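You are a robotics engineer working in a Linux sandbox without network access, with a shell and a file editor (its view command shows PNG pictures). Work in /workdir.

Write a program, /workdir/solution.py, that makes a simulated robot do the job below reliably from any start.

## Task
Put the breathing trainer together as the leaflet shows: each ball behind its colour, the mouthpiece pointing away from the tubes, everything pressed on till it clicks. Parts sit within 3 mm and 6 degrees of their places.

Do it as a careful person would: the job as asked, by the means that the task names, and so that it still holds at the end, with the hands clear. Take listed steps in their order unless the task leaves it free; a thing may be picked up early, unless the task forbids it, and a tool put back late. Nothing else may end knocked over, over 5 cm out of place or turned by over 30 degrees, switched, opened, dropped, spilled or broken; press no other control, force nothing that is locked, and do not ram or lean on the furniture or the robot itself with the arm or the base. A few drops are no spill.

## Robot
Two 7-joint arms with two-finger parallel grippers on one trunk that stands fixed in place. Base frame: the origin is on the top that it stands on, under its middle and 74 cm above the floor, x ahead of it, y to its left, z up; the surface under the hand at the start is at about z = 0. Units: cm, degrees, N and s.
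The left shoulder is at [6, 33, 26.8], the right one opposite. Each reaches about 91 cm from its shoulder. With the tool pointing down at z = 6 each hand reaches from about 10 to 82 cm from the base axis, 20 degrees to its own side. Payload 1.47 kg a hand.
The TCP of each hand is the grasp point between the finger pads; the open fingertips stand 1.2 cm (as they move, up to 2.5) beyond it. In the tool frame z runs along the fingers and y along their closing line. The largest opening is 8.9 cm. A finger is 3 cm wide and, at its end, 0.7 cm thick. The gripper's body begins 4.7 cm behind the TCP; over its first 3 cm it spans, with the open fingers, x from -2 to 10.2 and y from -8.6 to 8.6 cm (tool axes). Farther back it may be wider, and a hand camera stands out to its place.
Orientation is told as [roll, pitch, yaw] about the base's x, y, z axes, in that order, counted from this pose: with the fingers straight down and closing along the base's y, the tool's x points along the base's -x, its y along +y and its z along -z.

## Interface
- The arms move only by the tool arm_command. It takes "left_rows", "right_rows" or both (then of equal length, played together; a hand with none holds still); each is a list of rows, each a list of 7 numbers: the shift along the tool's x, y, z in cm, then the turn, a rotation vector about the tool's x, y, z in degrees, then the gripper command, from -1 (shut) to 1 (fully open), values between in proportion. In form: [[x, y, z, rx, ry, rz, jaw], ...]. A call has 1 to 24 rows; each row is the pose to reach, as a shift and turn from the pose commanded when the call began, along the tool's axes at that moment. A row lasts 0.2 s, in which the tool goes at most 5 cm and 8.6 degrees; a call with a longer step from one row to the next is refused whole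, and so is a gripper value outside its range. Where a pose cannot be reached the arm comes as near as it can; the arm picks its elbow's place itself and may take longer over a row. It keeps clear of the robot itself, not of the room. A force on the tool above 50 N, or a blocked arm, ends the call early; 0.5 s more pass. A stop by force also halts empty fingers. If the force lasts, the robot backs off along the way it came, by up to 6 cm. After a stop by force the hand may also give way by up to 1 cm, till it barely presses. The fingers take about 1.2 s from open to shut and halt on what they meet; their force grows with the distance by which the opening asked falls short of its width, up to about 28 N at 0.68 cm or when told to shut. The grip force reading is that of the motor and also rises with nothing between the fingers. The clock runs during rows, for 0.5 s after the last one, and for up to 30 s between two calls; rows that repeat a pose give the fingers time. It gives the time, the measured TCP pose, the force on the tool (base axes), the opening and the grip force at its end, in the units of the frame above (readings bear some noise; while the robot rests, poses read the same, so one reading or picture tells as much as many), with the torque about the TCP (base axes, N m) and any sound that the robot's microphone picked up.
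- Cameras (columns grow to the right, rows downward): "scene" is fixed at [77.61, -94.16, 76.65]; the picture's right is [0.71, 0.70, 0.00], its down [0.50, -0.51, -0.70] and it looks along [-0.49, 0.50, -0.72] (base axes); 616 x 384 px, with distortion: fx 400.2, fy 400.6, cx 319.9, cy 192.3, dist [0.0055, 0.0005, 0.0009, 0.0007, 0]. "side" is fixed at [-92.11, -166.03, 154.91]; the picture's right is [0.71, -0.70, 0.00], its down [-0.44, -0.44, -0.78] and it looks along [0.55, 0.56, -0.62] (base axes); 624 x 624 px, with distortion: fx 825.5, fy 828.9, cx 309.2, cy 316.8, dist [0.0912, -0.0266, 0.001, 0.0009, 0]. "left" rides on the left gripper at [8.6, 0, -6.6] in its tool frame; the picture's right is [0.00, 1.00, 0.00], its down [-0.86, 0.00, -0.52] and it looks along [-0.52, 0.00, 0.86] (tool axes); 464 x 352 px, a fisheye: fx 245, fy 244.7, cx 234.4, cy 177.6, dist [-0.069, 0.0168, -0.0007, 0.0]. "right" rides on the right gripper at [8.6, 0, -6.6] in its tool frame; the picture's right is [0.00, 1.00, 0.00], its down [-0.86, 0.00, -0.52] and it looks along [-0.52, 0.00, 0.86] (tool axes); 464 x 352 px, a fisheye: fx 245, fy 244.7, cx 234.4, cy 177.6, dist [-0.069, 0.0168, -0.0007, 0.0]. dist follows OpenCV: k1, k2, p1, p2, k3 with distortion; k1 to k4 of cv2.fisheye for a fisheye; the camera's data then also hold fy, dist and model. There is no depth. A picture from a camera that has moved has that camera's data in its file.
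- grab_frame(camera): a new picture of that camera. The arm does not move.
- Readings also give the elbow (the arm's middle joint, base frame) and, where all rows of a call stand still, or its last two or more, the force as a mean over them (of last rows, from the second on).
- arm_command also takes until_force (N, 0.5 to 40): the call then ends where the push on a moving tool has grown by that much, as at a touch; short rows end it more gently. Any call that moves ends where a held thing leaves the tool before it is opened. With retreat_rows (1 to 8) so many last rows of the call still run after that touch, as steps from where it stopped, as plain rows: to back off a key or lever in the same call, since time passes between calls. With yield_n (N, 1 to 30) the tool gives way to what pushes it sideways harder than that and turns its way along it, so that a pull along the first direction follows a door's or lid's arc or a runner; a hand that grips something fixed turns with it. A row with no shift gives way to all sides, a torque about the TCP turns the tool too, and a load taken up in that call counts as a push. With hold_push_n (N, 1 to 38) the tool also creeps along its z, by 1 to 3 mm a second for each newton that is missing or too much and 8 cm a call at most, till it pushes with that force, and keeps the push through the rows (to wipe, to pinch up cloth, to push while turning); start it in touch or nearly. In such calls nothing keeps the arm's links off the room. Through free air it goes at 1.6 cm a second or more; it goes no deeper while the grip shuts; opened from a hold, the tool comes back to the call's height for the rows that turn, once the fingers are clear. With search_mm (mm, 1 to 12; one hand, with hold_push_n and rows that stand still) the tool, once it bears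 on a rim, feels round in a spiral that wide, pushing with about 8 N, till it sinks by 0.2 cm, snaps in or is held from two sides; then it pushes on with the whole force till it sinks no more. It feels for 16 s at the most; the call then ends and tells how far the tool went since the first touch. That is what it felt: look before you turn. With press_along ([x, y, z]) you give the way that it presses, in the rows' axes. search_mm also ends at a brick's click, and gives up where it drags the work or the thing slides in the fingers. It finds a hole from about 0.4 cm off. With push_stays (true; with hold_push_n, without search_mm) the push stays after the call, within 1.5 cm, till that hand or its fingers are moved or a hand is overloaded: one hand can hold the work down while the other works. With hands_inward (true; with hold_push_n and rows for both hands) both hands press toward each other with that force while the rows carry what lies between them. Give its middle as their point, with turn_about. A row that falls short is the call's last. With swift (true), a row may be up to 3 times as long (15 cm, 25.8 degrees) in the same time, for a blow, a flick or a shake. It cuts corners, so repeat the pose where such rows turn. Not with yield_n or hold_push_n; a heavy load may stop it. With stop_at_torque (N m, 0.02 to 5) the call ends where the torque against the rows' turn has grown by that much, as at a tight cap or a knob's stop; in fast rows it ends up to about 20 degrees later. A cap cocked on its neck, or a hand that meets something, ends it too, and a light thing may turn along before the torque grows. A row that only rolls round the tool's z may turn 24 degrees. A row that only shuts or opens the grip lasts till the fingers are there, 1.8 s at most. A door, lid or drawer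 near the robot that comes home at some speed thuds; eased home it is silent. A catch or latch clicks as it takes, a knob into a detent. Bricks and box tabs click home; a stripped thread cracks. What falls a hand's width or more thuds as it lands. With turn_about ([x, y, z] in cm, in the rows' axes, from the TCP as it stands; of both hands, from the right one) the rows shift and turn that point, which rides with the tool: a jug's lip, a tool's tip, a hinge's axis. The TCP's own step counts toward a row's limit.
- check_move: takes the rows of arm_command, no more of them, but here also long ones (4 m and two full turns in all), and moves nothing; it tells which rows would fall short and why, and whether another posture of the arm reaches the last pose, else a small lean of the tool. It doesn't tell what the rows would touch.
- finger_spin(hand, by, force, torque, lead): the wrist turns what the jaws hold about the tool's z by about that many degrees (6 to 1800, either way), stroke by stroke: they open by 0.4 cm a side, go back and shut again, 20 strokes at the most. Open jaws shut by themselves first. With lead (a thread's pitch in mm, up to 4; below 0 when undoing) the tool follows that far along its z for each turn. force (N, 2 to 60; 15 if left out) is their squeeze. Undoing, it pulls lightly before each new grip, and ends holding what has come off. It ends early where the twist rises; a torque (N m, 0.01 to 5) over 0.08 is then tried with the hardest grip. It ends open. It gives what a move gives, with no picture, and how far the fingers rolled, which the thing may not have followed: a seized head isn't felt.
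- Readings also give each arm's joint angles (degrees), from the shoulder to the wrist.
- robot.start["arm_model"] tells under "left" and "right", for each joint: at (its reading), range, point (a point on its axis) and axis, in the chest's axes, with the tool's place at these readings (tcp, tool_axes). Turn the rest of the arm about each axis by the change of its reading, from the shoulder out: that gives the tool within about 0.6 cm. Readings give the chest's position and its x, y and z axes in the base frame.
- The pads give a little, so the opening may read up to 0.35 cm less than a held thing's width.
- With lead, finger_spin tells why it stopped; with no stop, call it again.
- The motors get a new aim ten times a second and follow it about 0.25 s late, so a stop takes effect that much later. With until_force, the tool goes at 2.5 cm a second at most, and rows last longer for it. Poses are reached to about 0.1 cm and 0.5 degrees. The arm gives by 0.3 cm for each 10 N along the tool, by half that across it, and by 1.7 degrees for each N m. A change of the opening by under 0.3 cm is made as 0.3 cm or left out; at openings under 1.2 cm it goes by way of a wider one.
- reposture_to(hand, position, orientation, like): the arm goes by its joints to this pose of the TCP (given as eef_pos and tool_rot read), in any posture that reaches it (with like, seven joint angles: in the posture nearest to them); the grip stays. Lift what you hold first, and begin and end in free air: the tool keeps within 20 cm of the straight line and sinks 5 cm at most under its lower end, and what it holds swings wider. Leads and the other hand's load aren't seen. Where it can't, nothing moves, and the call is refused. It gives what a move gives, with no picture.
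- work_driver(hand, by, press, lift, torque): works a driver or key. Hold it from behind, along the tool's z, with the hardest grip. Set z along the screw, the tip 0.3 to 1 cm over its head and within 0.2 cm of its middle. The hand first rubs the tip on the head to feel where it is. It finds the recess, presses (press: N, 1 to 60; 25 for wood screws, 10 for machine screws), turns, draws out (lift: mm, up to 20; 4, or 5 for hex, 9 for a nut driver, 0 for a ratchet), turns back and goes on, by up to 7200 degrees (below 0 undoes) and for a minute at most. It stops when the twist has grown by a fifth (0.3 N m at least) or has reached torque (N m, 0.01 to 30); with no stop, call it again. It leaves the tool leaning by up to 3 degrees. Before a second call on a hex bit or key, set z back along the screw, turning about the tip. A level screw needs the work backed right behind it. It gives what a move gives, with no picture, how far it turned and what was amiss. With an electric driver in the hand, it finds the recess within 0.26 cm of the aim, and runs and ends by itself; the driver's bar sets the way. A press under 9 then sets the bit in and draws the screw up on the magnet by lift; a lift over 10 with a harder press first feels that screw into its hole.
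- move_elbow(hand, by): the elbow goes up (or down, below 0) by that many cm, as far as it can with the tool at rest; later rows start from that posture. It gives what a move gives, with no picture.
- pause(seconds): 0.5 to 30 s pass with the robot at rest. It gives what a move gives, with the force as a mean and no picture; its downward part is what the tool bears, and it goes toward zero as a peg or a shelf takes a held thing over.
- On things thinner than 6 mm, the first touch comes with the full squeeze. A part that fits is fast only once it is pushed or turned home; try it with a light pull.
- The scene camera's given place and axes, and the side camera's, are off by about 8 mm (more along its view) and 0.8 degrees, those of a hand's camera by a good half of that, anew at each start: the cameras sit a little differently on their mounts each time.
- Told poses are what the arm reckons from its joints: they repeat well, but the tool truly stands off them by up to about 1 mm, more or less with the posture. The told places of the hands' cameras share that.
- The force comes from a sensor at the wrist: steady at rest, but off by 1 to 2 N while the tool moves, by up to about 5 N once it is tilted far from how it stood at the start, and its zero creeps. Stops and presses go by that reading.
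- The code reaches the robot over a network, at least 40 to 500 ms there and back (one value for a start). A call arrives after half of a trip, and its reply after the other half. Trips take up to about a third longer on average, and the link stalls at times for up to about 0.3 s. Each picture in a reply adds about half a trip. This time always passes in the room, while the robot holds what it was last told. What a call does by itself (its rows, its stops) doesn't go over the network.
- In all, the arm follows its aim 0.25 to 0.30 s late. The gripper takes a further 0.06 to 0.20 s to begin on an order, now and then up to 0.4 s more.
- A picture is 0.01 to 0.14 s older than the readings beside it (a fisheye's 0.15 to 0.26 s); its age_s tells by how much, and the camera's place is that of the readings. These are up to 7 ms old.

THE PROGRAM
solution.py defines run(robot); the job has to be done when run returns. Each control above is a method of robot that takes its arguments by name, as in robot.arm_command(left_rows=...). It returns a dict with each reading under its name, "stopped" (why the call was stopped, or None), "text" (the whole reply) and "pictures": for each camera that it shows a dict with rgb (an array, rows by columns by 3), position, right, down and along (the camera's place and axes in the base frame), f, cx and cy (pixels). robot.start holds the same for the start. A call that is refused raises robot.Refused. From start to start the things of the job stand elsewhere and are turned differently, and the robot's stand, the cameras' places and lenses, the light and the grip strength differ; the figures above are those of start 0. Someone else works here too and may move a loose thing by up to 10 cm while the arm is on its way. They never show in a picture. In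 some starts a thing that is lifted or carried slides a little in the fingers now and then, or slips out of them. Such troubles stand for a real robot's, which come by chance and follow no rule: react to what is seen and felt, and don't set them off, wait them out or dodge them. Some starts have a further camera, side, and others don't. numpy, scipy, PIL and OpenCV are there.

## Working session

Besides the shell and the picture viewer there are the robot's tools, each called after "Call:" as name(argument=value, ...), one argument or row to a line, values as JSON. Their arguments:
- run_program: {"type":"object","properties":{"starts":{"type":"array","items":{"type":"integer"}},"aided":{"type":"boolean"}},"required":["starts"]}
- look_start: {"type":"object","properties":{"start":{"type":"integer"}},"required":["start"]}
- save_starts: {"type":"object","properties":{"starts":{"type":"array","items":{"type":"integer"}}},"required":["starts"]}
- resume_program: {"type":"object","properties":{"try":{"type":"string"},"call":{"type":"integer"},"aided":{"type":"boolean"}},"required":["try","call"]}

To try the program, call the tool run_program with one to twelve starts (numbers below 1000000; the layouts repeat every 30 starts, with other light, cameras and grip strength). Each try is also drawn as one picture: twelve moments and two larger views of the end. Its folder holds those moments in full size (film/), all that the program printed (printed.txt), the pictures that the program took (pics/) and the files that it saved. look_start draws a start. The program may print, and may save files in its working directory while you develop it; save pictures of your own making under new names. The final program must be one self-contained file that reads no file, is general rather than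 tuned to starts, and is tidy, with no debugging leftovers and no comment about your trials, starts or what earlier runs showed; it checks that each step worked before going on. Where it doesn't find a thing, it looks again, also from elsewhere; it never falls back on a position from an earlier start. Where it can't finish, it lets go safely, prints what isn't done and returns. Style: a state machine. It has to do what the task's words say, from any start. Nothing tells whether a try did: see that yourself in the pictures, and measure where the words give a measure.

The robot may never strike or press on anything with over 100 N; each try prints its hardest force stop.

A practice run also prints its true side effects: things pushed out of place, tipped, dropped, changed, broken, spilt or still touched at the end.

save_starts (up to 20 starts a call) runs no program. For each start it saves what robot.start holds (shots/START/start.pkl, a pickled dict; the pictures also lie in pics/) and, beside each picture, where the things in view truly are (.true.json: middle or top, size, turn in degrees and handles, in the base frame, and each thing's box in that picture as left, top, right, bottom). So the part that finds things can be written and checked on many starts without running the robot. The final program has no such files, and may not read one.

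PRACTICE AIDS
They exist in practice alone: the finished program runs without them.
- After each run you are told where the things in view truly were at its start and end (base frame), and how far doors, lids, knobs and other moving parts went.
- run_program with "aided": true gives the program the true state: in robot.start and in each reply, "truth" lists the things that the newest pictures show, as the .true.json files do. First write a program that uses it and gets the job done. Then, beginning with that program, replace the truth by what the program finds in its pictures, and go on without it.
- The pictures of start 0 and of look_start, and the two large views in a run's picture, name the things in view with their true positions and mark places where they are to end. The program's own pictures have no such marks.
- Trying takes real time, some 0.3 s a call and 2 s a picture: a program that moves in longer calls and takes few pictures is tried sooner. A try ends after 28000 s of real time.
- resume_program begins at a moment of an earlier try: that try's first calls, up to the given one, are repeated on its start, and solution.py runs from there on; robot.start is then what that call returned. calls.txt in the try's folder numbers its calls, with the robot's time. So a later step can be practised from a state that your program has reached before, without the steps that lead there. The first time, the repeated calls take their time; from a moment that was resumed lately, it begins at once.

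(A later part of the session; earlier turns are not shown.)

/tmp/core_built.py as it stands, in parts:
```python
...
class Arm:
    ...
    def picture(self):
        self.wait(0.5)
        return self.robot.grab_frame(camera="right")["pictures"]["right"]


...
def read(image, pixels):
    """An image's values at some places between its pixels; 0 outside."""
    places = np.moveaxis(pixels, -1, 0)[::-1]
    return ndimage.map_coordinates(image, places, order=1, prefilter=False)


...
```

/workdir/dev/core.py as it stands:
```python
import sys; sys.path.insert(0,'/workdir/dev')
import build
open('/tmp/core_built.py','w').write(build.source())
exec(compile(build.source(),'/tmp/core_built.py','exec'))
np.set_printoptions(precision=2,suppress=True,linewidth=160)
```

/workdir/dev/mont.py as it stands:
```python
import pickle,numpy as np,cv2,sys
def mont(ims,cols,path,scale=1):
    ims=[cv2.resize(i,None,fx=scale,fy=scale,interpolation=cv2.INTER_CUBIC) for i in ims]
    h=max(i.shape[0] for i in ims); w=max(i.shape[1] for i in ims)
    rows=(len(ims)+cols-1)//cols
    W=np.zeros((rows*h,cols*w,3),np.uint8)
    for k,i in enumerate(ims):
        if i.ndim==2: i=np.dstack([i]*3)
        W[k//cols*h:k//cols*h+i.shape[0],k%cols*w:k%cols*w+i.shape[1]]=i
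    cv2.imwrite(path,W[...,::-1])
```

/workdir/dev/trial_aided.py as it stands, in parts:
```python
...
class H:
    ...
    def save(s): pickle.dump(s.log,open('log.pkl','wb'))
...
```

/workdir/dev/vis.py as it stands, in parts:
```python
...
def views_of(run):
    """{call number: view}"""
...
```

```bash
cd /workdir && cat src/h_job.py; cat dev/hook_drop.py dev/hook_log.py dev/sum.py
```

```text
# ---------------------------------------------------------------- the job

SURVEY_SPOTS = ((26, -74), (33, -56), (24, -38), (33, -20), (24, -2), (30, 12))
EXTRA_FORCES = (5, 8, 13)
MOST_PROBES = 14
MOST_TRIES = 4
MOST_SETBACKS = 14


class State(Enum):
    PREPARE = auto()
    SURVEY = auto()
    STUDY_BASE = auto()
    CHOOSE = auto()
    FIND = auto()
    VERIFY = auto()
    PICK = auto()
    CARRY = auto()
    ALIGN = auto()
    DROP_IN = auto()
    FEEL = auto()
    SQUARE_UP = auto()
    PRESS_ON = auto()
    SET_DOWN = auto()
    CHECK = auto()
    PUSH_HOME = auto()
    RECOVER = auto()
    INSPECT = auto()
    GIVE_UP = auto()
    DONE = auto()


def outward(point):
    """The heading at which the camera stands beyond a point, seen from the arm's foot."""
    return bearing(np.subtract(point[:2], SHOULDER[:2]))


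def dot_colours(base, views):
    """The colours of the base's three dots, in the order of the sockets."""
    dots = apply(base.pose, [(*dot, DOT_TOP) for dot in DOTS])
    strength = {colour: sum(read(view.channel(colour), view.pixels(dots)).clip(0) for view in views)
                for colour in COLOURS}
    return max(permutations(COLOURS), key=lambda order: sum(strength[colour][i] for i, colour in enumerate(order)))


def ball_colour(frame, view):
    """How much a view's picture looks like a ball, not like the blue base, at a place in a tube."""
    points = apply(frame, np.vstack([circle(0.3, 0.3), circle(0.6, 0.3)]))
    return np.median(read(view.channel("paint"), view.pixels(points)))


class Job:
    """The state machine. Each state is a method that returns the next state."""

    def __init__(self, robot):
        self.robot, self.arm, self.lens, self.scene = robot, Arm(robot), Lens(robot.start), Scene()
        self.survey_views = []
        self.steps = []
        self.plan = None
        self.hold = None
        self.place = None
        self.sought = None
        self.doubted = None
        self.maybe_in_seat = False
        self.setbacks = 0
        self.failed = []
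        self.tries = 0
        self.presses = 0

    def run(self):
        state = State.PREPARE
        while state is not State.DONE:
            try:
                state = getattr(self, state.name.lower())()
            except (Trouble, self.robot.Refused) as trouble:
                print(f"{state.name.lower()}: {trouble}")
                self.setbacks += 1
                state = State.RECOVER if self.setbacks <= MOST_SETBACKS else State.GIVE_UP

    # ---- helpers

    @property
    def step(self):
        return self.steps[len(self.scene.seated)]

    @property
    def base(self):
        return self.scene.of_kind(BASE)[0]

    def wanted(self, kind):
        """How many things of a kind should be lying about."""
        left = sum(step.kind is kind for step in self.steps[len(self.scene.seated):])
        held = bool(self.hold) and self.plan.thing.kind is kind
        return (1 if kind is BASE or kind is TRAY else left) - held

    def hand(self):
        gap = round(self.arm.gap, 1)
        return laden(gap, self.hold.kind, self.hold.pose) if self.hold else hand_balls(gap)

    def way_obstacles(self):
        low = self.hold and carry_height(self.hold.kind) < TALLEST
        return Obstacles(self.scene.solids()) if low else self.scene.overhead()

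    def swing_to(self, joints):
        travel(self.arm, joints, self.hand(), self.way_obstacles())

    def rise(self):
        """Goes straight up till the hand and its load are over everything."""
        rise = max(rise_for(self.arm.tool, self.hand(), carry_height(self.hold.kind) if self.hold else TALLEST),
                   rise_for(self.arm.tool, hand_balls(round(self.arm.gap, 1)), TALLEST))
        if rise > 0.3:
            self.arm.reach(shifted(self.arm.tool, UP * rise), within=1.0)

    def look(self):
        """Takes a picture, and with it measures how a held part sits."""
        view = View(self.arm.picture(), self.lens, self.arm.gap)
        if self.hold:
            self.hold.update(view, self.scene.blockers())
            view.blockers += bodies_at(view.tool @ self.hold.pose, self.hold.kind.shape)
        return view

    def look_at(self, point, headings, distance, slant):
        """The views of a point from about each of the headings, as far as the arm can get there."""
        views = []
        for heading in headings:
            for joints in view_postures(point, heading, distance, slant, self.hand(), self.way_obstacles())[:15:5]:
                with suppress(NoWay):
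                    self.swing_to(joints)
                    views.append(self.look())
                    break
        return views

    def look_over_table(self):
        spots = SURVEY_SPOTS if self.arm.tool[1, 3] < SHOULDER[1] else SURVEY_SPOTS[::-1]
        return [view for spot in spots for view in self.look_at(np.r_[spot, 0], [outward(spot) / 2], 42, 0)]

    def searches(self, places):
        """Ever wider looks for something that may be at one of some places, as (views, area) pairs."""
        for headings, place in product(np.array([(-50, 50), (140, -140)]), places):
            yield self.look_at(np.r_[place[:2], 4], outward(place) + headings, 27, 22), around(place, 16)
        yield self.look_over_table(), TABLE_AREA
        cells = self.scene.grid.points()[10::22, 10::22][ndimage.maximum_filter(self.scene.bare, 9)[10::22, 10::22]]
        for cell in sorted(cells, key=lambda cell: norm(cell - (places or cells)[0])):
            yield self.look_at(cell + 4 * UP, [outward(cell)], 25, 15), around(cell, 13)

    def miss(self, thing):
        """Forgets a thing that is not where it was, and has it looked for."""
        self.scene.forget(thing)
        raise Trouble(f"the {thing.kind.name} is not where it was")

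    def follow(self, thing, views):
        """Measures a thing anew; the last of the views must show it."""
        if not self.scene.track(thing, views):
            self.miss(thing)

    def aim(self):
        """The tool pose that brings the held part to its place."""
        return (self.base.pose if self.plan.to_seat else np.eye(4)) @ self.place @ inv(self.hold.pose)

    def height(self):
        """How far the held part is above its place."""
        return self.arm.tool[2, 3] - self.aim()[2, 3]

    def let_go(self):
        self.arm.ease_off()
        width, self.hold = self.hold.grip.width, None
        self.arm.open_to(width + RELEASE)
        self.rise()

    def step_done(self):
        self.scene.last_seen.pop(self.step.kind.name, None)
        self.scene.seated.append(self.step)
        self.maybe_in_seat, self.setbacks, self.failed = False, 0, []
        return State.CHOOSE

    # ---- states

    def prepare(self):
        self.arm.rise_and_park_left()
        return State.SURVEY

    def survey(self):
        views = self.survey_views = self.look_over_table()
        self.lens.cast = colour_cast(views)
        self.scene.map_table(views)
        self.scene.update(views, TABLE_AREA, [(BASE, 1)])
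        return State.CHOOSE

    def study_base(self):
        """Looks at the base from all round, to learn the dots' colours and how the camera sits."""
        base, views = self.base, []
        for heading, distance, slant in ((-170, 24, 20), (-90, 24, 20), (0, 24, 20), (-90, 38, 0)):
            views += self.look_at(base.centre, [bearing(base.pose[:3, 0]) + heading], distance, slant)
        fit = fit_shape(BASE.shape, base.pose, views, ON_FLOOR, spans=(32, 24, 16, 12, 8, 4, 3, 2), calibrate=True)
        if not believable(BASE, fit, 1.45):
            self.lens.offset = np.eye(4)
            self.miss(base)
        base.pose = fit.pose
        self.steps = leaflet_steps(dot_colours(base, views))
        kinds = [TRAY, COVER, FILTER, MOUTHPIECE, *BALLS.values()]
        self.scene.update(self.survey_views, TABLE_AREA, [(kind, 1) for kind in kinds])
        return State.CHOOSE

    def choose(self):
        if not self.scene.of_kind(BASE) and not (self.hold and self.plan.thing.kind is BASE):
            self.sought = BASE
            return State.FIND
        if not self.steps:
            return State.STUDY_BASE
        if self.hold:
            return State.CARRY
        if self.maybe_in_seat:
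            return State.CHECK
        if len(self.scene.seated) == len(self.steps):
            return State.INSPECT
        things = self.scene.of_kind(self.step.kind)
        if not things:
            self.sought = self.step.kind
            return State.FIND
        things.sort(key=lambda thing: apart(thing.pose, self.base.pose))
        for thing in things:
            self.plan = (thing.is_sure or thing.is_upright) and plan_next(self.scene, thing, self.steps, self.failed)
            if not (thing.is_sure or self.plan and self.plan.to_seat):
                self.doubted = thing
                return State.VERIFY
            if self.plan:
                return State.PICK
        self.miss(things[0])

    def find(self):
        kinds = [BASE, TRAY, COVER, FILTER, MOUTHPIECE, *BALLS.values(), TUBE] if self.steps else [BASE]
        places = [self.scene.last_seen[self.sought.name]] if self.sought.name in self.scene.last_seen else []
        if TRAY_TOP in self.sought.rests[0].floors:
            places += [tray.centre for tray in self.scene.of_kind(TRAY)]
        for views, area in self.searches(places):
            self.scene.update(views, area, [(kind, self.wanted(kind)) for kind in kinds])
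            if self.scene.of_kind(self.sought):
                return State.CHOOSE
        self.scene.mirages.clear()
        self.setbacks += MOST_SETBACKS // 3
        raise Trouble(f"the {self.sought.name} is nowhere to be seen")

    def verify(self):
        """Has a close look at a thing before anything is moved for its sake."""
        thing = self.doubted
        views = self.look_at(thing.centre, outward(thing.centre) + np.array([-100, 0, 100]), 20, 22)
        if not self.scene.study(thing, views):
            self.miss(thing)
        return State.CHOOSE

    def pick(self):
        thing, route = self.plan.thing, self.plan.route
        hold = inv(route.pick.tool) @ route.pick.part
        self.failed.append(route.pick.tool)
        self.arm.open_to(route.grip.width + OPENING)
        self.swing_to(route.pick.hover)
        views = [self.look()]
        self.follow(thing, views)
        if apart(thing.pose @ inv(hold), route.pick.tool) > 0.8:
            raise Trouble(f"the {thing.kind.name} has shifted")
        top = skin(put(thing.pose, route.kind.solids))[:, 2].max()
        tool = thing.pose @ inv(hold)
        self.arm.reach(shifted(tool, UP * rise_for(tool, self.hand(), top - 0.5)), TOUCH)
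        self.follow(thing, views + [self.look()])
        self.arm.land(thing.pose @ inv(hold))
        self.arm.close_on(route.grip.width)
        self.failed.pop()
        hold = inv(self.arm.tool) @ thing.pose
        hold = shifted(hold, apply(hold, route.grip.point) * (0, -1, 0))
        self.hold, self.tries = Hold(route, hold, self.look(), self.scene.blockers(thing)), 0
        self.scene.loose.remove(thing)
        self.rise()
        return State.CARRY

    def carry(self):
        self.look()
        self.tries += 1
        hold, route, visit = self.hold, self.plan.route, None
        goal = self.base.pose @ self.step.release if self.plan.to_seat else route.place.part
        if self.tries <= MOST_TRIES:
            visit = plan_place(hold.kind, hold.grip, hold.pose, goal, Obstacles(self.scene.solids()), SLACK, self.failed)
        if not visit:
            self.plan = self.plan._replace(to_seat=False)
            back = route.pick._replace(part=route.pick.tool @ hold.pose)
            visit = self.tries <= MOST_TRIES + 2 and plan_parking(self.scene, hold, self.arm.tool[:3, 3]) or back
        self.failed.append(visit.tool)
        self.place = inv(self.base.pose) @ visit.part if self.plan.to_seat else visit.part
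        self.swing_to(visit.hover)
        return State.ALIGN if self.plan.to_seat else State.SET_DOWN

    def align(self):
        kind, hovering = self.step.kind, self.aim()
        views = [self.look()]
        self.follow(self.base, views)
        if norm(step_between(hovering, self.aim()) * (1, 1, 1, 0.15, 0.15, 0.15)) > 1.2:
            raise Trouble(f"the base or the {kind.name} has shifted")
        self.arm.reach(shifted(self.aim(), UP * (kind.entry + 1.4)), TOUCH)
        self.follow(self.base, views + [self.look()])
        return State.FEEL if kind.force else State.DROP_IN

    def drop_in(self):
        self.arm.land(self.aim())
        self.follow(self.base, [self.look()])
        if apart(self.arm.tool, self.aim()) > 0.6:
            raise Trouble(f"the {self.hold.kind.name} is not over its tube")
        self.maybe_in_seat = True
        self.let_go()
        return State.CHECK

    def feel(self):
        """Lowers the part at one spot after another till it enters its seat."""
        kind, probes = self.step.kind, []
        self.arm.clicked, self.presses, rim = False, 0, kind.entry
        for _ in range(1 if kind is COVER else MOST_PROBES):
            tip = self.hold.pose[:3, 3]
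            over = shifted(self.aim(), np.r_[next_probe(probes), rim + (0.4 if probes else 0.75)])
            self.arm.reach(over, TOUCH, within=0.08, tip=tip)
            bearing_point = self.arm.bear_down(self.height() + 0.5, tip)
            if self.height() < -0.7:
                raise Trouble(f"the {kind.name} met nothing at its seat")
            if kind is COVER and self.height() > rim - ENTERED:
                self.arm.feel_in(kind.force + 5)
            if self.arm.clicked or self.height() < rim - ENTERED:
                return State.SQUARE_UP if self.hold.grip.rolls and not self.arm.clicked else State.PRESS_ON
            place = apply(self.arm.tool, tip) - apply(self.aim(), tip)
            probes.append(Probe(place[:2], place[2], bearing_point * (1 if kind is MOUTHPIECE else -1)))
            rim = max(rim, place[2])
            self.arm.glide(shifted(self.arm.tool, UP * (rim + 0.7 - self.height())))
            self.look()
        raise Trouble(f"the {kind.name} did not find its seat")

    def square_up(self):
        """Turns an entered part about its foot till it stands straight and points the right way."""
        kind = self.step.kind
        for _ in range(4):
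            self.arm.ease_off()
            self.follow(self.base, [self.look()])
            miss = step_between(self.base.pose @ self.place, self.arm.tool @ self.hold.pose)
            if norm(miss[:2]) > 0.5 or miss[2] > kind.entry - ENTERED / 2 or norm(miss[3:5]) > 8:
                raise Trouble(f"the {kind.name} is not in its seat")
            if norm(miss[3:]) < 2 or self.arm.clicked:
                return State.PRESS_ON
            self.arm.glide(self.arm.tool @ self.hold.pose @ small_move(miss * (0, 0, 0, -1, -1, -1)) @ inv(self.hold.pose))
        raise Trouble(f"the {kind.name} does not stand straight")

    def press_on(self):
        """Presses, harder each time, till the part clicks."""
        if not self.arm.clicked and self.presses < len(EXTRA_FORCES):
            force = self.step.kind.force + EXTRA_FORCES[self.presses]
            self.presses += 1
            self.arm.sink(max(self.height(), 0) + 0.15, force - max(self.arm.force[2], 0))
            if not self.arm.clicked:
                return State.SQUARE_UP
        self.maybe_in_seat = True
        self.let_go()
        return self.step_done() if self.arm.clicked else State.CHECK

    def set_down(self):
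        thing = self.plan.thing
        self.look()
        self.arm.reach(shifted(self.aim(), UP * 2), TOUCH)
        self.look()
        if self.arm.glide(shifted(self.aim(), UP * 0.7), TOUCH) and not self.arm.sink(2.0, 2.5):
            raise Trouble(f"the {thing.kind.name} did not come to rest")
        thing.pose = self.place
        self.scene.add(thing)
        self.setbacks += 1
        self.failed.pop()
        self.let_go()
        return State.CHOOSE if self.setbacks <= MOST_SETBACKS else State.GIVE_UP

    def check(self):
        """Looks whether a part that has left the hand without a click is in its seat."""
        step = self.step
        for heading in (-90, -120):
            centre = apply(self.base.pose @ step.seat, step.kind.shape[0].centre)
            views = self.look_at(centre, [bearing(self.base.pose[:3, 0]) + heading], 22, 40)
            self.follow(self.base, views)
            if step.kind.form == "ball":
                if ball_colour(self.base.pose @ step.seat, views[0]) > -0.02:
                    return self.step_done()
            else:
                fit, offset = self.scene.misfit(step, views)
                if believable(step.kind, fit) and norm(offset[:2]) < 0.5 and norm(offset[3:]) < 8:
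                    return State.PUSH_HOME
        self.maybe_in_seat = False
        self.scene.last_seen.setdefault(step.kind.name, centre)
        return State.CHOOSE

    def push_home(self):
        """Presses with the shut fingertips on a part that stands in its seat."""
        kind = self.step.kind
        visit = plan_push(kind, self.base.pose @ self.step.seat, Obstacles(self.scene.solids()))
        if not visit:
            raise Trouble(f"there is no room to press on the {kind.name}")
        self.arm.open_to(0)
        self.swing_to(visit.hover)
        self.arm.reach(shifted(visit.tool, UP * kind.entry), TOUCH)
        self.arm.clicked = False
        self.arm.sink(kind.entry + 1.0, 36)
        self.rise()
        if not self.arm.clicked:
            raise Trouble(f"the {kind.name} did not click home")
        return self.step_done()

    def recover(self):
        if self.hold and not self.arm.held_width:
            self.scene.last_seen[self.plan.thing.kind.name] = apply(self.arm.tool, self.hold.pose[:3, 3])
            self.hold, self.maybe_in_seat = None, self.plan.to_seat
        if not self.hold and self.arm.jaw == -1 and self.arm.gap > 0.5:
            self.arm.open_to(self.arm.gap + RELEASE)
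        self.rise()
        return State.CHOOSE if self.survey_views else State.PREPARE

    def inspect(self):
        views = self.look_at(self.base.centre + 5 * UP, bearing(self.base.pose[:3, 0]) + np.array([-130, -50]), 24, 35)
        self.follow(self.base, views)
        for step in self.steps:
            self.scene.misfit(step, views)
        print("The breathing trainer is put together.")
        return State.DONE

    def give_up(self):
        """Puts down what is held, takes the hand clear and tells what is left."""
        with suppress(Trouble, self.robot.Refused):
            visit = self.hold and self.arm.held_width and plan_parking(self.scene, self.hold, self.arm.tool[:3, 3])
            if visit:
                self.rise()
                self.swing_to(visit.hover)
        with suppress(Trouble, self.robot.Refused):
            if self.hold and self.arm.held_width:
                self.arm.glide(shifted(self.arm.tool, -UP * self.arm.tool[2, 3]), touch=3)
        with suppress(Trouble, self.robot.Refused):
            self.hold = None
            self.arm.open_to(self.arm.gap + RELEASE)
            self.rise()
        print("Not done:", ", ".join(step.name for step in self.steps[len(self.scene.seated):]) or "everything")
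        return State.DONE


def run(robot):
    Job(robot).run()
# practice only: lets each part go once on its first lift, to exercise the recovery
DROP=('tube','ball','cover','filter','mouthpiece')
_rise=Job.rise; DROPPED=set(); RNG=np.random.default_rng(int(time.time()*1000)%100000)
def rise_and_drop(s):
    if sys._getframe(1).f_code.co_name=='pick' and s.plan.thing.kind is not BASE and s.step.name not in DROPPED and s.step.kind.name.split()[-1] in DROP:
        DROPPED.add(s.step.name); h=RNG.uniform(6,16); L('   DROP',s.step.kind.name,'%.0f'%h,f2(s.plan.thing.centre))
        s.arm.glide(shifted(s.arm.tool,UP*h)); w=s.arm.held_width
        s.arm.open_to(w+0.9); s.arm.jaw=-1.0; s.arm.held_width=w; s.arm._command([[0,0,0,0,0,0,-1.0]]*2)
    _rise(s)
Job.rise=rise_and_drop
_give=Job.give_up; _find=Job.find
def find_once(s):
    try: return _find(s)
    except Trouble: s.setbacks=99; raise
Job.find=find_once
def skip(s):
    if not s.steps or len(s.scene.seated)==len(s.steps) or not s.scene.of_kind(BASE): return _give(s)
    st=s.step; L('   LOST',st.name); _give(s)
    s.steps=[o for o in s.steps if o is not st and not (st.kind is TUBE and o.kind.form=='ball' and norm((o.seat-st.seat)[:2,3])<.1) and not (st.kind is FILTER and o.kind is MOUTHPIECE)]
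    s.maybe_in_seat,s.setbacks,s.failed=False,0,[]
    return State.CHOOSE
Job.give_up=skip
import pickle, time, traceback, sys
class Recorder:
    def __init__(s, robot):
        s.r=robot; s.start=robot.start; s.Refused=robot.Refused; s.f=open('calls.pkl','wb'); s.n=0; s.last=robot.start; s.truth=robot.start.get('truth') or []
        pickle.dump(robot.start,s.f)
    def __getattr__(s,name):
        def call(**kw):
            s.n+=1
            try: r=getattr(s.r,name)(**kw)
            except s.Refused as e:
                pickle.dump((name,kw,str(e)),s.f); s.f.flush(); raise
            pickle.dump((name,kw,{k:v for k,v in r.items() if k!='pictures' or name=='grab_frame'}),s.f); s.f.flush()
            s.last=r
            if name=='grab_frame': s.truth=r.get('truth') or []
            return r
        return call
LOG=open('log.txt','w')
def L(*a): print(*a,file=LOG,flush=True)
TN={'base':'trainer base','tray':'peg drainer','tube':'clear tube','cover':'trainer cover','filter':'air filter'}
TC={'base':(0,0,6.85),'tray':(0,0,1),'tube':(0,0,5.75),'cover':(0,0,.9),'filter':(0,0,1.92),'mouthpiece':(0,-1.05,1.55)}
def f2(v): return '['+' '.join('%.2f'%x for x in v)+']'
def terr(kind,F,axes=np.eye(3)):
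    c=apply(F,TC.get(kind.name,(0,0,0))); T=[t for t in REC.truth if t['name']==TN.get(kind.name,kind.name)]
    if not T: return 'at '+f2(c)
    t=min(T,key=lambda t:norm(c-t['centre']))
    return 'err '+f2((c-t['centre'])@axes)+(' dyaw %.1f'%wrap(bearing(F[:3,0])-t['yaw']) if not kind.form and t['tilt']<20 else '')+(' tilt %.1f/%d'%(between(F[:3,2],UP),t['tilt']) if kind.form!='ball' and kind.name!='base' else '')
def wrapf(owner,name,after):
    f=getattr(owner,name) if not isinstance(owner,dict) else owner[name]
    def g(*a,**k):
        r=f(*a,**k); after(r,*a,**k); return r
    if isinstance(owner,dict): owner[name]=g
    else: setattr(owner,name,g)
LASTFIT=[]; _bc=ball_colour
wrapf(globals(),'fit_shape',lambda r,*a,**k:LASTFIT.append(r))
def scores(n): 
    s=' '.join('%.2f/%d'%(f.score,f.seen) for f in LASTFIT[-n:]); LASTFIT.clear(); return s
wrapf(Scene,'track',lambda r,s,t,v:L('   track',t.kind.name,r,scores(3),terr(t.kind,t.pose)))
wrapf(Scene,'spot',lambda r,s,k,v,a:L('   spot',k.name,len(v),'views',f2(sorted([f.score for f in LASTFIT],reverse=True)[:5]),scores(1)and'',[terr(k,t.pose) for t in r[:4]]))
wrapf(Scene,'misfit',lambda r,s,st,v:L('   misfit',st.name,scores(1),f2(r[1]),terr(st.kind,r[0].pose)))
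wrapf(Scene,'map_table',lambda r,s,v:L('   leaflet',[f2(apply(o.frame,(-6,0,-15.5))) for o in s.stands],[t['centre'] for t in REC.truth if t['name']=='leaflet']))
def dmove(h,a,b):
    return f2(np.r_[apply(b,h.grip.point)-apply(a,h.grip.point),np.degrees(Rotation.from_matrix(b[:3,:3]@a[:3,:3].T).as_rotvec())])
_init=Hold.__init__; _upd=Hold.update
def hinit(h,route,frame,v,bl):
    _init(h,route,frame,v,bl); L('   hold0',scores(1),'%.2f'%h.first_match,'bias',dmove(h,h.pose,h.bias@h.pose),terr(h.kind,v.tool@h.pose,v.tool[:3,:3]))
def hupd(h,v,bl):
    LASTFIT.clear(); old=h.pose; m=h._match(v,bl); _upd(h,v,bl); n=len(LASTFIT)
    if not n: return L('   hold same',m and '%.2f'%m,terr(h.kind,v.tool@h.pose,v.tool[:3,:3]),'n',REC.n)
    f=LASTFIT[0]; LASTFIT.clear(); n=(n,round(float(m),2))
    L('   hold',n,'%.2f/%d'%(f.score,f.seen),'saw',dmove(h,old,inv(h.bias)@inv(v.tool)@f.pose),'' if old is h.pose else 'SLID '+dmove(h,old,h.pose),'gap',JOB.arm.gap,terr(h.kind,v.tool@h.pose,v.tool[:3,:3]),'n',REC.n)
Hold.__init__=hinit; Hold.update=hupd
wrapf(globals(),'ball_colour',lambda r,f,v:L('   ballcolour %.3f'%r,'others',f2([_bc(JOB.base.pose@s.seat,v) for s in JOB.steps[3:6]]),terr(JOB.step.kind,f)))
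wrapf(globals(),'plan_next',lambda r,*a:L('   plan',r and (r.thing.kind.name,r.to_seat,'lean %d>%d cost %.1f'%(between(r.route.pick.tool[:3,2],-UP),between(r.route.place.tool[:3,2],-UP),r.route.cost),f2(r.route.pick.part[:3,3]),f2(r.route.place.part[:3,3]))))
def short(a): return f2(apply(a.tool,JOB.hold.pose[:3,3])-apply(JOB.aim(),JOB.hold.pose[:3,3])) if JOB.hold else f2(a.tool[:3,3])
wrapf(Arm,'sink',lambda r,a,*b:b[1]>2.6 and L('   sink',r,f2(b),'short',short(a),'F',REC.last['right_ft_force'],re.findall('heard:.*',REC.last['text']),'n',REC.n))
wrapf(Arm,'bear_down',lambda r,a,*b:L('   bear 0 short',short(a),'cop',f2(r),'F',REC.last['right_ft_force'],'snap'*a.clicked,'n',REC.n))
wrapf(Job,'follow',lambda r,j,t,v:sys._getframe(2).f_code.co_name=='square_up' and L('   off_seat',f2(step_between(j.base.pose@j.place,j.arm.tool@j.hold.pose))))
wrapf(Arm,'feel_in',lambda r,a,f:L('   feel',f,'short',f2(apply(a.tool,JOB.hold.pose[:3,3])-apply(JOB.aim(),JOB.hold.pose[:3,3])),'went',re.findall('first touch: (.*)',REC.last['text']),re.findall('heard:.*',REC.last['text']),(REC.last['stopped'] or '')[31:90],'t',REC.last['t'],'n',REC.n))
wrapf(Arm,'close_on',lambda r,a,w:L('   closed',a.gap,REC.last['right_finger_force'],REC.last['right_ft_force']))
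wrapf(Job,'study_base',lambda r,j:L('   lens',f2(step_between(np.eye(4),j.lens.offset)),f2(j.lens.cast),terr(BASE,j.base.pose),[s.name for s in j.steps[3:6]]))
def logged(name):
    f=getattr(Job,name)
    def g(s):
        L(name.upper(),'call',REC.n,'t',REC.last.get('t'),'cpu %.0f'%time.process_time()); LASTFIT.clear()
        try: return f(s)
        except Exception as e:
            L('   !!',type(e).__name__,e,'| call',REC.n,'tool',f2(s.arm.tool[:3,3]),'gap',s.arm.gap,REC.last.get('stopped'),REC.last.get('right_ft_force'))
            if not isinstance(e,(Trouble,REC.Refused)): L(traceback.format_exc())
            raise
    setattr(Job,name,g)
for st in State:
    if st is not State.DONE: logged(st.name.lower())
def run(robot):
    global REC,JOB
    REC=Recorder(robot); JOB=Job(REC); JOB.run()
import sys,glob,re
for d in sorted(glob.glob(f'/workdir/runs/{sys.argv[1]}*')):
    try: L=open(d+'/log.txt').read().split('\n')
    except FileNotFoundError: continue
    out=[]; 
    for l in L:
        m=re.match(r"   plan \('([a-z ]+)', (\w+)",l)
        if m: out.append('| '+m[1][:3]+('' if m[2]=='True' else '>'))
        m=re.match(r'   (sink|feel|bear) (True |False )?(\[.*?\]|\d+) short \[(.*?)\]',l)
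        if m and '2.50' not in m[3]: out.append(('f' if m[1]=='feel' else 't' if m[1]=='bear' else 'P' if float(m[3].strip('[]').split()[1])>10 else 't')+('%.2f'%float(m[4].split()[2]))+('*' if 'snap' in l else ''))
        if l.startswith('VERIFY'): out.append('V')
        if l.startswith('FIND'): out.append('F')
        if 'Error' in l: out.append('ERROR '+l)
        if l.startswith('INSPECT'): out.append('END')
        if l.startswith('   DROP') or l.startswith('   LOST'): out.append(l.split()[0])
        if 'SLID' in l: out.append('SLID')
        if '!!' in l and 'slipped' not in l: out.append('!!'+re.sub(r'Trouble (the )?','',l[6:].split('|')[0]).strip()[:38]+'@'+re.search(r'call (\d+)',l)[1])
    print(d.split('/')[-1],' '.join(out)[:int(sys.argv[2]) if len(sys.argv)>2 else 900])
```

```bash
cd /workdir && ls dev runs | head -120 | tr '\n' ' '; cat dev/replay.py dev/vis.py dev/ed.py; ls runs/026_start111/ runs/026_start111/pics | head -30
```

```text
dev: ba0.py build.py core.py ed.py explib.py hook_collect.py hook_drop.py hook_log.py hook_search.py ik0.py k.py kin0.py mont.py offsets.pkl rect0.py replay.py shapes.py slides.py sum.py t.py t2.py t_fall.py t_find.py t_leaf.py t_map.py t_plan.py trial_aided.py truthscene.py vis.py  runs: 002_start1 004_start3 005_start0 005_start3 006_start0 007_start16 008_start16 009_start26 010_start26 011_start114 011_start27 011_start35 011_start62 012_start31 012_start46 013_start31 013_start32 013_start34 013_start46 013_start49 013_start57 014_start31 015_start32 016_start31 016_start32 016_start34 016_start46 016_start49 016_start57 017_start57 018_start31 018_start32 018_start37 018_start49 018_start56 018_start57 019_start32 020_start57 021_start57 022_start57 023_start49 024_start66 024_start67 024_start68 024_start69 024_start70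 024_start86 024_start87 024_start92 025_start101 025_start102 025_start103 025_start104 025_start105 025_start106 025_start107 025_start108 025_start109 025_start110 026_start111 026_start112 026_start113 026_start114 from vis import *
from truthscene import true_thing
KN={'tube':'clear tube','cover':'trainer cover','filter':'air filter','base':'trainer base'}
def episodes(run):
    """(kind name, [pick views], [held views]) from a log"""
    V=views_of(run); txt=open(f'/workdir/runs/{run}/log.txt').read().split('\n'); out=[]; cur=None
    for i,l in enumerate(txt):
        m=re.match(r"   plan \('([a-z ]+)'",l)
        if m: name=m[1]
        m=re.match(r'PICK call (\d+)',l)
        if m: n0=int(m[1])
        if l.startswith('   hold0'):
            ns=[n for n in V if n>n0][:3]; cur=(name,[V[n] for n in ns[:2]],[V[ns[2]]]); out.append(cur)
        m=re.match(r'   hold .* n (\d+)$',l)
        if m: cur[2].append(V[int(m[1])])
    return out
def near_true(v,name):
    T=true(v,KN.get(name,name))
    return min(T,key=lambda t:norm(apply(inv(v.tool),t['centre'])-(0,0,4))) if T else None
def true_blockers(v,but):
    out=[]
    for t in v.truth:
        th=t is not but and true_thing(t)
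        if th and th.kind is not TRAY: out+=bodies_at(th.pose,th.kind.shape)
    return out
def common(run):
    E=np.array([m.split() for m in re.findall(r'track base True .* err \[(.*?)\]',open(f'/workdir/runs/{run}/log.txt').read())],float)
    return np.median(E,0)
from core import *
import pickle,glob
from mont import mont
def load(run,calib=True):
    L=pickle.load(open(f'/workdir/runs/{run}/log.pkl','rb'))
    for e in L:
        if 'tool' not in e: e['tool']=pose(e['p'],e['R'])
    lens=Lens.__new__(Lens); lens.mount=CAMERA.copy(); lens.offset=np.eye(4)
    V=[View(e['pic'],lens,e['gap']) for e in L]
    for v,e in zip(V,L): v.tag=e['tag']; v.truth=e['truth']; v.gap=e['gap']
    px=np.vstack([v.picture['rgb'][v.usable>0][::20] for v in V])+1.
    c=px/px.mean(1,keepdims=True); lens.cast=np.median(c,0)
    for k in range(3): lens.cast=np.median(c[norm(c-lens.cast,axis=1)<.06],0)
    return V,lens
def true(v,name): return [t for t in v.truth if t['name']==name]
def draw(v,items,scale=3,crop=None,blockers=()):
    im=(v.picture['rgb']/v.lens.cast).clip(0,255).astype(np.uint8); im=cv2.resize(im,None,fx=scale,fy=scale,interpolation=cv2.INTER_CUBIC); P=[]
    for shape,F in items:
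        for piece in shape:
            if not piece.channel: continue
            pts,px,n=edge_samples(piece,shape,F,v,list(blockers))
            if not len(px): continue
            o=edge_offsets(v,piece,px,n,3); P.append(px)
            for u,d in zip(px,o): cv2.circle(im,tuple(((u+.5)*scale-.5).round().astype(int)),1,(0,255,0) if abs(d)<1 else (255,0,255) if d==d else (255,0,0),-1)
    if crop and P:
        P=np.vstack(P); c=((P.min(0)+P.max(0))/2*scale).astype(int); x=np.clip(c[0]-crop//2,0,im.shape[1]-crop); y=np.clip(c[1]-crop//2,0,im.shape[0]-crop); im=im[y:y+crop,x:x+crop]
    return im
def yaw(F): return bearing(F[:3,0])
FLAT=(1,1,0,0,0,10)
from scipy.spatial import cKDTree
def outline(piece,F,v):
    a,b,o=piece.edges(apply(inv(F),v.camera[:3,3]))
    if not len(a): return None
    n=np.maximum(2,(norm(b-a,axis=1)/.15).astype(int)); i=np.repeat(np.arange(len(a)),n); t=np.concatenate([(np.arange(k)+.5)/k for k in n])
    P=a[i]+(b-a)[i]*t[:,None]; h,ah,ou=v.pixels(apply(F,[P,P+.01*unit((b-a)[i]),P+.01*o[i]]))
    N=unit((ah-h)[:,::-1]*(1,-1)); N*=np.where(((ou-h)*N).sum(1)<0,-1,1)[:,None]
    return h,N
def tune(fn,p,free,groups,iters=4,spans=(6,4,3,2),sig=.3,bias=False):
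    if bias:
        f0=fn; free=list(free)+[len(p)]; p=list(p)+[0.]
        def fn(p):
            S=f0(p[:-1])
            for s in S: s.bias=p[-1]*isinstance(s,Body)
            return S
    """groups: dicts with views,pose,freedom,calib,(pivot),(blockers)"""
    p=np.array(p,float); p0=p.copy()
    for it in range(iters):
        S=fn(p); M=[]; span=spans[min(it,len(spans)-1)]
        for g in groups:
            m=[]
            for v in g['views']:
                for k,piece in enumerate(S):
                    if not piece.channel: continue
                    pts,px,n=edge_samples(piece,S,g['pose'],v,g.get('blockers',[]))
                    if len(px):
                        o=edge_offsets(v,piece,px,n,span); ok=o==o
                        if ok.any(): m.append((v,k,(px+n*o[:,None])[ok]))
            M.append(m)
        def moved(g,d):
            pv=g.get('pivot',pose(g['pose'][:3,3])); return pv@small_move(d[:6])@inv(pv)@g['pose']
        def res(S,g,m,d):
            lens=g['views'][0].lens; o=lens.offset; lens.offset=o@small_move(d[6:]); F=moved(g,d); r=[]
            for v,k,u in m:
                h,N=outline(S[k],F,v); j=cKDTree(h).query(u)[1]; r.append(((h[j]-u)*N[j]).sum(1)+getattr(S[k],'bias',0))
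            lens.offset=o; return np.concatenate(r)
        z=np.zeros(12); nf=len(free); H=np.zeros((nf+12*len(groups),)*2); b=np.zeros(len(H)); R=[]
        SS=[fn(p+.02*np.eye(len(p))[k]*(20 if abs(p[k])>11.9 and k==5 else 1)) for k in free]; sc=np.array([(20 if abs(p[k])>11.9 and k==5 else 1) for k in free])
        for gi,(g,m) in enumerate(zip(groups,M)):
            r=res(S,g,m,z); R.append(r); sp=np.r_[g['freedom'],np.ones(6)*.4*g.get('calib',0)]
            J=[(res(s,g,m,z)-r)/.02 for s in SS]+[(res(S,g,m,.02*np.eye(12)[k])-r)/.02 if sp[k] else 0*r for k in range(12)]
            J=np.array(J).T; w=1/(1+(4*r/span)**2); ix=np.r_[np.arange(nf),nf+12*gi+np.arange(12)]
            H[np.ix_(ix,ix)]+=J.T*w@J; b[ix]+=J.T*w@r; H[ix[nf:],ix[nf:]]+=1/np.maximum(sp,1e-3)**2
        H[np.arange(nf),np.arange(nf)]+=1/sig**2
        d=-np.linalg.solve(H,b); p[free]+=d[:nf]*sc
        for gi,g in enumerate(groups):
            x=d[nf+12*gi:nf+12*gi+12]; g['pose']=moved(g,x); l=g['views'][0].lens; l.offset=l.offset@small_move(x[6:])
        R=np.concatenate(R)
        if it==iters-1: print(it,len(R),'med|r| %.3f'%np.median(abs(R)),p)
    return p
def calls(run):
    f=open(f'/workdir/runs/{run}/calls.pkl','rb'); C=[]
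    while True:
        try: C.append(pickle.load(f))
        except EOFError: return C
def views_of(run):
    """{call number: view}"""
    C=calls(run); lens=Lens(C[0]); txt=open(f'/workdir/runs/{run}/log.txt').read()
    m=re.search(r'lens \[(.*?)\] \[(.*?)\]',txt)
    if m: lens.offset=small_move(np.array(m[1].split(),float)); lens.cast=np.array(m[2].split(),float)
    V={}; gap=8.9
    for n,c in enumerate(C[1:],1):
        if isinstance(c[2],str): continue
        gap=c[2].get('right_finger_gap',gap)
        if c[0]=='grab_frame':
            v=V[n]=View(c[2]['pictures']['right'],lens,gap); v.truth=c[2].get('truth'); v.gap=gap; v.n=n; v.run=run
    return V
def sub(f,a,b,n=1):
    f='/workdir/'+(f if '/' in f else 'src/'+f)
    s=open(f).read(); assert s.count(a)>=1,(f,a); open(f,'w').write(s.replace(a,b) if n==0 else s.replace(a,b,n))
def cut(f,a,b,new=''):
    f='/workdir/'+(f if '/' in f else 'src/'+f)
    s=open(f).read(); i=s.index(a); j=s.index(b,i) if b else len(s); open(f,'w').write(s[:i]+new+s[j:])
runs/026_start111/:
calls.pkl
calls.txt
film
film.png
log.txt
pics
printed.txt
solution.py

runs/026_start111/pics:
000_left.json
000_left.png
000_right.json
000_right.png
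000_scene.json
000_scene.png
000_side.json
000_side.png
010_right.json
010_right.png
013_right.json
013_right.png
017_right.json
017_right.png
020_right.json
020_right.png
024_right.json
024_right.png
027_right.json
```

```bash
cd /workdir/dev && cat > /tmp/x.py <<'E'
import sys; sys.path.insert(0,'/workdir/dev')
from vis import *
V=views_of('026_start111'); ns=sorted(V)
txt=open('/workdir/runs/026_start111/log.txt').read()
import re
# first view of a ball pick
L=txt.split('\n'); n0=None
for i,l in enumerate(L):
    if "plan ('" in l and 'ball' in l:
        n0=int(re.search(r'call (\d+)',L[i+1])[1]); break
n=[k for k in ns if k>n0][0]
im=cv2.resize(V[n].picture['rgb'],None,fx=2,fy=2,interpolation=cv2.INTER_CUBIC)
from PIL import Image; Image.fromarray(im).save('/tmp/a.png')
E
python3 /tmp/x.py; cat truthscene.py t_fall.py
```

```text
from core import *
import json,glob
def truth_of(s):
    T={}
    for f in glob.glob(f'/workdir/shots/{s}/pics/*.true.json'):
        d=json.load(open(f)); d=d if isinstance(d,list) else d.get('things',d)
        for t in d:
            if 'size' in t: T[(t['name'],round(t['centre'][0]),round(t['centre'][1]))]=t
    return list(T.values())
def true_thing(t):
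    n=t['name']; c=np.array(t['centre'],float); y=t.get('yaw',0)
    if n=='trainer base': return Thing(BASE,level(c[0],c[1],c[2]-6.85,y))
    if n=='peg drainer': return Thing(TRAY,level(c[0],c[1],0,y))
    if n=='clear tube': return Thing(TUBE,level(c[0],c[1],c[2]-5.75))
    if 'ball' in n: return Thing(BALLS[n.split()[0]],level(*c))
    if n=='trainer cover': return Thing(COVER,level(c[0],c[1],c[2]-.9,y))
    if n=='air filter': return Thing(FILTER,level(c[0],c[1],c[2]-1.92))
    if n=='mouthpiece':
        if t['tilt']>45: return Thing(MOUTHPIECE,level(c[0],c[1],0,y+171)@MOUTHPIECE.rests[1].pose)
        return Thing(MOUTHPIECE,level(*c,y)@pose((0,1.05,-1.55)))
def scene_of(s):
    sc=Scene(); T=truth_of(s); sc.stands=None
    for t in T:
        th=true_thing(t)
        if th: sc.loose.append(th)
        if t['name']=='leaflet':
            sheet=level(*t['centre'][:2],0,t['yaw']+90)@level(-10.3)@pose(turn=rot_y(LEAFLET_TILT))
            sc.stands=put(sheet,[box(12,LEAFLET_WIDTH+2,0,LEAFLET_LENGTH,6)])
    return sc
from truthscene import *
import time,sys
from multiprocessing import Pool
def one(a):
    s,ki,ri=a; rng=np.random.default_rng(s*100+ki*10+ri)
    sc=scene_of(s)
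    if sc.stands is None:
        sheet=level(47,-45,0,0)@pose(turn=rot_y(LEAFLET_TILT)); sc.stands=put(sheet,[box(12,LEAFLET_WIDTH+2,0,LEAFLET_LENGTH,6)])
    ys=[t.pose[1,3] for t in sc.loose]; g=sc.grid; sc.bare=(g.y>min(ys)-6)&(g.y<max(ys)+8)&(g.x<46)
    steps=leaflet_steps(COLOURS); t0=time.time()
    for st in steps[:ki]: sc.loose.remove(sc.of_kind(st.kind)[0]); sc.seated.append(st)
    kind=steps[ki].kind; th=sc.of_kind(kind)[0]; sc.loose.remove(th); c=th.centre; base=sc.of_kind(BASE)[0]
    while True:
        p=c+(base.centre-c)*rng.uniform(0,.6)+rng.normal(0,5,3); th=Thing(kind,level(*p[:2],0,rng.uniform(0,360))@kind.rests[ri].pose)
        if Obstacles(sc.solids()).distance(skin(put(th.pose,kind.solids))+(0,0,.1)).min()>0: break
    sc.loose.append(th); out=[]; at=th.centre
    for k in range(6):
        P=plan_next(sc,th,steps,())
        if not P: out.append('NONE'); break
        t,r=P.thing,P.route
        if P.to_seat: break
        t.pose=r.place.part; out.append('%s%d(%d>%d)'%(r.kind.name[0],[x is rest_of(t.kind,t.pose) for x in t.kind.rests].index(True),between(r.pick.tool[:3,2],-UP),between(r.place.tool[:3,2],-UP)))
    return '%s r%d s%d (%.0f,%.0f) %.0fs '%(kind.name,ri,s,*at[:2],time.time()-t0)+' '.join(out)
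if __name__=='__main__':
    st=leaflet_steps(COLOURS); n=int(sys.argv[1]); o=int(sys.argv[2]); jobs=[((7*ki+3*ri+11*k+o)%30,ki,ri) for ki in map(int,sys.argv[3:] or (1,6,7,8)) for ri in range(len(st[ki].kind.rests)) for k in range(n)]
    for l in Pool(2).imap(one,jobs): print(l,flush=True)
```

View /tmp/a.png

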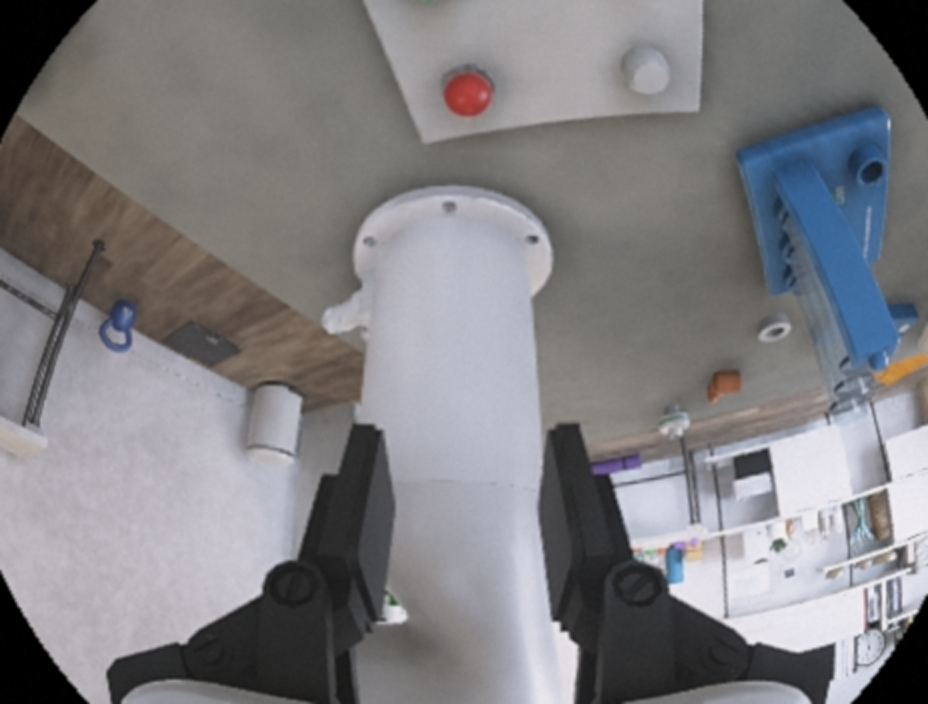

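```bash
cd /workdir && grep -h "misfit" runs/025*/log.txt runs/024*/log.txt | sed 's/behind the [a-z]* dot//' | awk '{k=$2; if($3=="ball")k="ball"; print k": "$0}' | sort | awk -F: '{c[$1]++; if(c[$1]%4==1) print $2}' | cut -c1-110; grep -h ballcolour runs/02[456]*/log.txt | awk '{print $2}' | sort -n | sed -n '1,6p;$p'
```

```text
    misfit green ball 0.00/43 [0.00 -0.00 0.00 0.00 0.00 0.00] err [-0.11 0.16 -0.00]
    misfit green ball 0.00/45 [0.00 0.00 0.00 0.00 0.00 -0.00] err [0.07 -0.03 -0.00]
    misfit green ball 0.04/45 [-0.06 0.03 -0.08 0.00 0.00 -0.00] err [-0.02 0.04 -0.08]
    misfit green ball 0.11/44 [0.02 0.02 0.04 0.00 0.00 -0.00] err [0.08 -0.03 0.04]
    misfit red ball 0.50/44 [0.06 -0.06 0.00 0.00 0.00 -0.00] err [0.04 0.15 0.00]
    misfit red ball 0.58/45 [-0.04 -0.04 0.02 0.00 0.00 0.00] err [0.04 -0.07 0.02]
    misfit red ball 0.61/44 [-0.02 0.01 0.04 0.00 0.00 0.00] err [0.12 -0.08 0.04]
    misfit red ball 0.69/45 [-0.02 0.01 0.06 0.00 0.00 -0.00] err [-0.13 0.03 0.06]
    misfit yellow ball 0.18/45 [-0.05 0.06 0.02 0.00 0.00 -0.00] err [0.01 -0.19 0.02]
    misfit yellow ball 0.24/45 [-0.01 0.10 0.17 0.00 0.00 0.00] err [0.16 0.00 0.17]
    misfit yellow ball 0.33/45 [0.00 0.02 0.13 0.00 0.00 0.00] err [0.05 0.09 0.13]
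    misfit yellow ball 0.46/46 [-0.02 0.04 0.10 0.00 0.00 0.00] err [0.06 -0.04 0.10]
    misfit cover 0.06/130 [-0.06 0.01 -0.04 0.04 0.04 0.23] err [-10.76 20.79 12.46] dyaw 165.2 tilt 0.1/0
    misfit cover 0.97/184 [-0.02 -0.06 0.07 -1.27 -0.13 -0.20] err [0.11 -0.05 0.07] dyaw -0.4 tilt 1.3/0
    misfit cover 1.00/177 [-0.00 0.02 0.02 -0.66 -0.05 -0.23] err [0.06 0.02 0.02] dyaw -0.4 tilt 0.7/0
    misfit cover 1.00/188 [-0.01 -0.02 -0.01 -0.94 0.04 -0.39] err [0.04 -0.07 -0.01] dyaw -0.3 tilt 0.9/0
    misfit cover 1.00/191 [0.02 -0.03 0.02 -0.92 -0.05 -0.07] err [0.18 -0.01 0.02] dyaw -0.4 tilt 0.9/0
    misfit filter 0.42/89 [-0.01 0.01 0.04 -0.44 0.73 -0.00] err [0.05 -0.06 0.01] tilt 0.9/0
    misfit filter 0.51/87 [0.01 0.04 -0.02 -0.33 0.71 -0.00] err [-0.12 0.07 -0.05] tilt 0.8/0
    misfit filter 0.60/84 [-0.04 -0.04 0.11 -0.76 0.57 0.00] err [-0.04 0.01 0.08] tilt 0.9/0
    misfit filter 0.69/90 [-0.02 0.03 -0.06 -0.35 0.83 0.00] err [0.08 -0.10 -0.09] tilt 0.9/0
    misfit mouthpiece 0.03/70 [0.04 -0.11 -0.12 0.38 -0.03 1.46] err [11.38 15.22 4.22] tilt 0.4/148
    misfit mouthpiece 0.82/145 [-0.04 0.01 0.04 -0.15 0.38 -0.81] err [0.02 -0.11 -0.01] dyaw 0.3 tilt 0.4/0
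    misfit mouthpiece 0.89/143 [-0.02 -0.01 0.10 -0.90 0.06 0.40] err [0.08 0.15 0.06] dyaw 0.7 tilt 0.9/1
    misfit mouthpiece 0.94/146 [-0.02 0.02 0.01 -0.08 -0.20 -0.39] err [0.02 -0.13 -0.04] dyaw 0.2 tilt 0.2/0
    misfit mouthpiece 0.97/141 [-0.01 -0.00 0.04 -0.31 0.07 0.05] err [-0.06 0.07 -0.01] dyaw 0.8 tilt 0.3/0
    misfit tube  0.52/21 [-0.16 -0.03 0.00 -0.61 0.68 0.00] err [-0.08 0.07 0.00] tilt 0.9/0
    misfit tube  0.68/38 [0.22 0.09 0.01 0.15 -1.76 -0.00] err [0.11 0.08 0.00] tilt 1.8/0
    misfit tube  0.76/37 [0.01 -0.18 -0.00 0.40 -0.64 -0.00] err [0.03 -0.25 -0.00] tilt 0.8/0
    misfit tube  0.82/28 [-0.22 0.04 0.00 0.77 1.56 0.00] err [-0.02 -0.17 0.00] tilt 1.7/0
    misfit tube  0.85/34 [0.25 0.05 0.01 -0.25 -1.19 0.00] err [-0.09 -0.10 0.01] tilt 1.2/0
    misfit tube  0.90/29 [0.04 -0.20 -0.00 0.39 -0.61 -0.00] err [0.22 0.03 -0.00] tilt 0.7/0
    misfit tube  0.91/32 [0.24 -0.00 0.00 -1.08 -0.49 -0.00] err [0.07 0.16 -0.00] tilt 1.2/0
    misfit tube  0.94/36 [0.22 0.03 0.00 -0.17 -0.82 0.00] err [0.28 -0.01 0.00] tilt 0.8/0
    misfit tube  0.96/28 [0.09 -0.20 -0.00 0.45 -0.53 -0.00] err [-0.11 -0.21 -0.00] tilt 0.7/0
    misfit tube  0.97/30 [0.03 -0.19 0.00 0.11 0.03 0.00] err [0.02 0.13 0.00] tilt 0.1/0
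    misfit tube  1.00/26 [0.05 -0.21 -0.01 0.27 -0.77 -0.00] err [-0.02 -0.20 -0.01] tilt 0.8/0
    misfit tube  1.00/31 [0.07 -0.18 -0.00 0.22 -0.71 0.00] err [0.05 -0.28 -0.00] tilt 0.7/0
-0.151
-0.143
-0.143
-0.142
-0.140
-0.138
0.438
```

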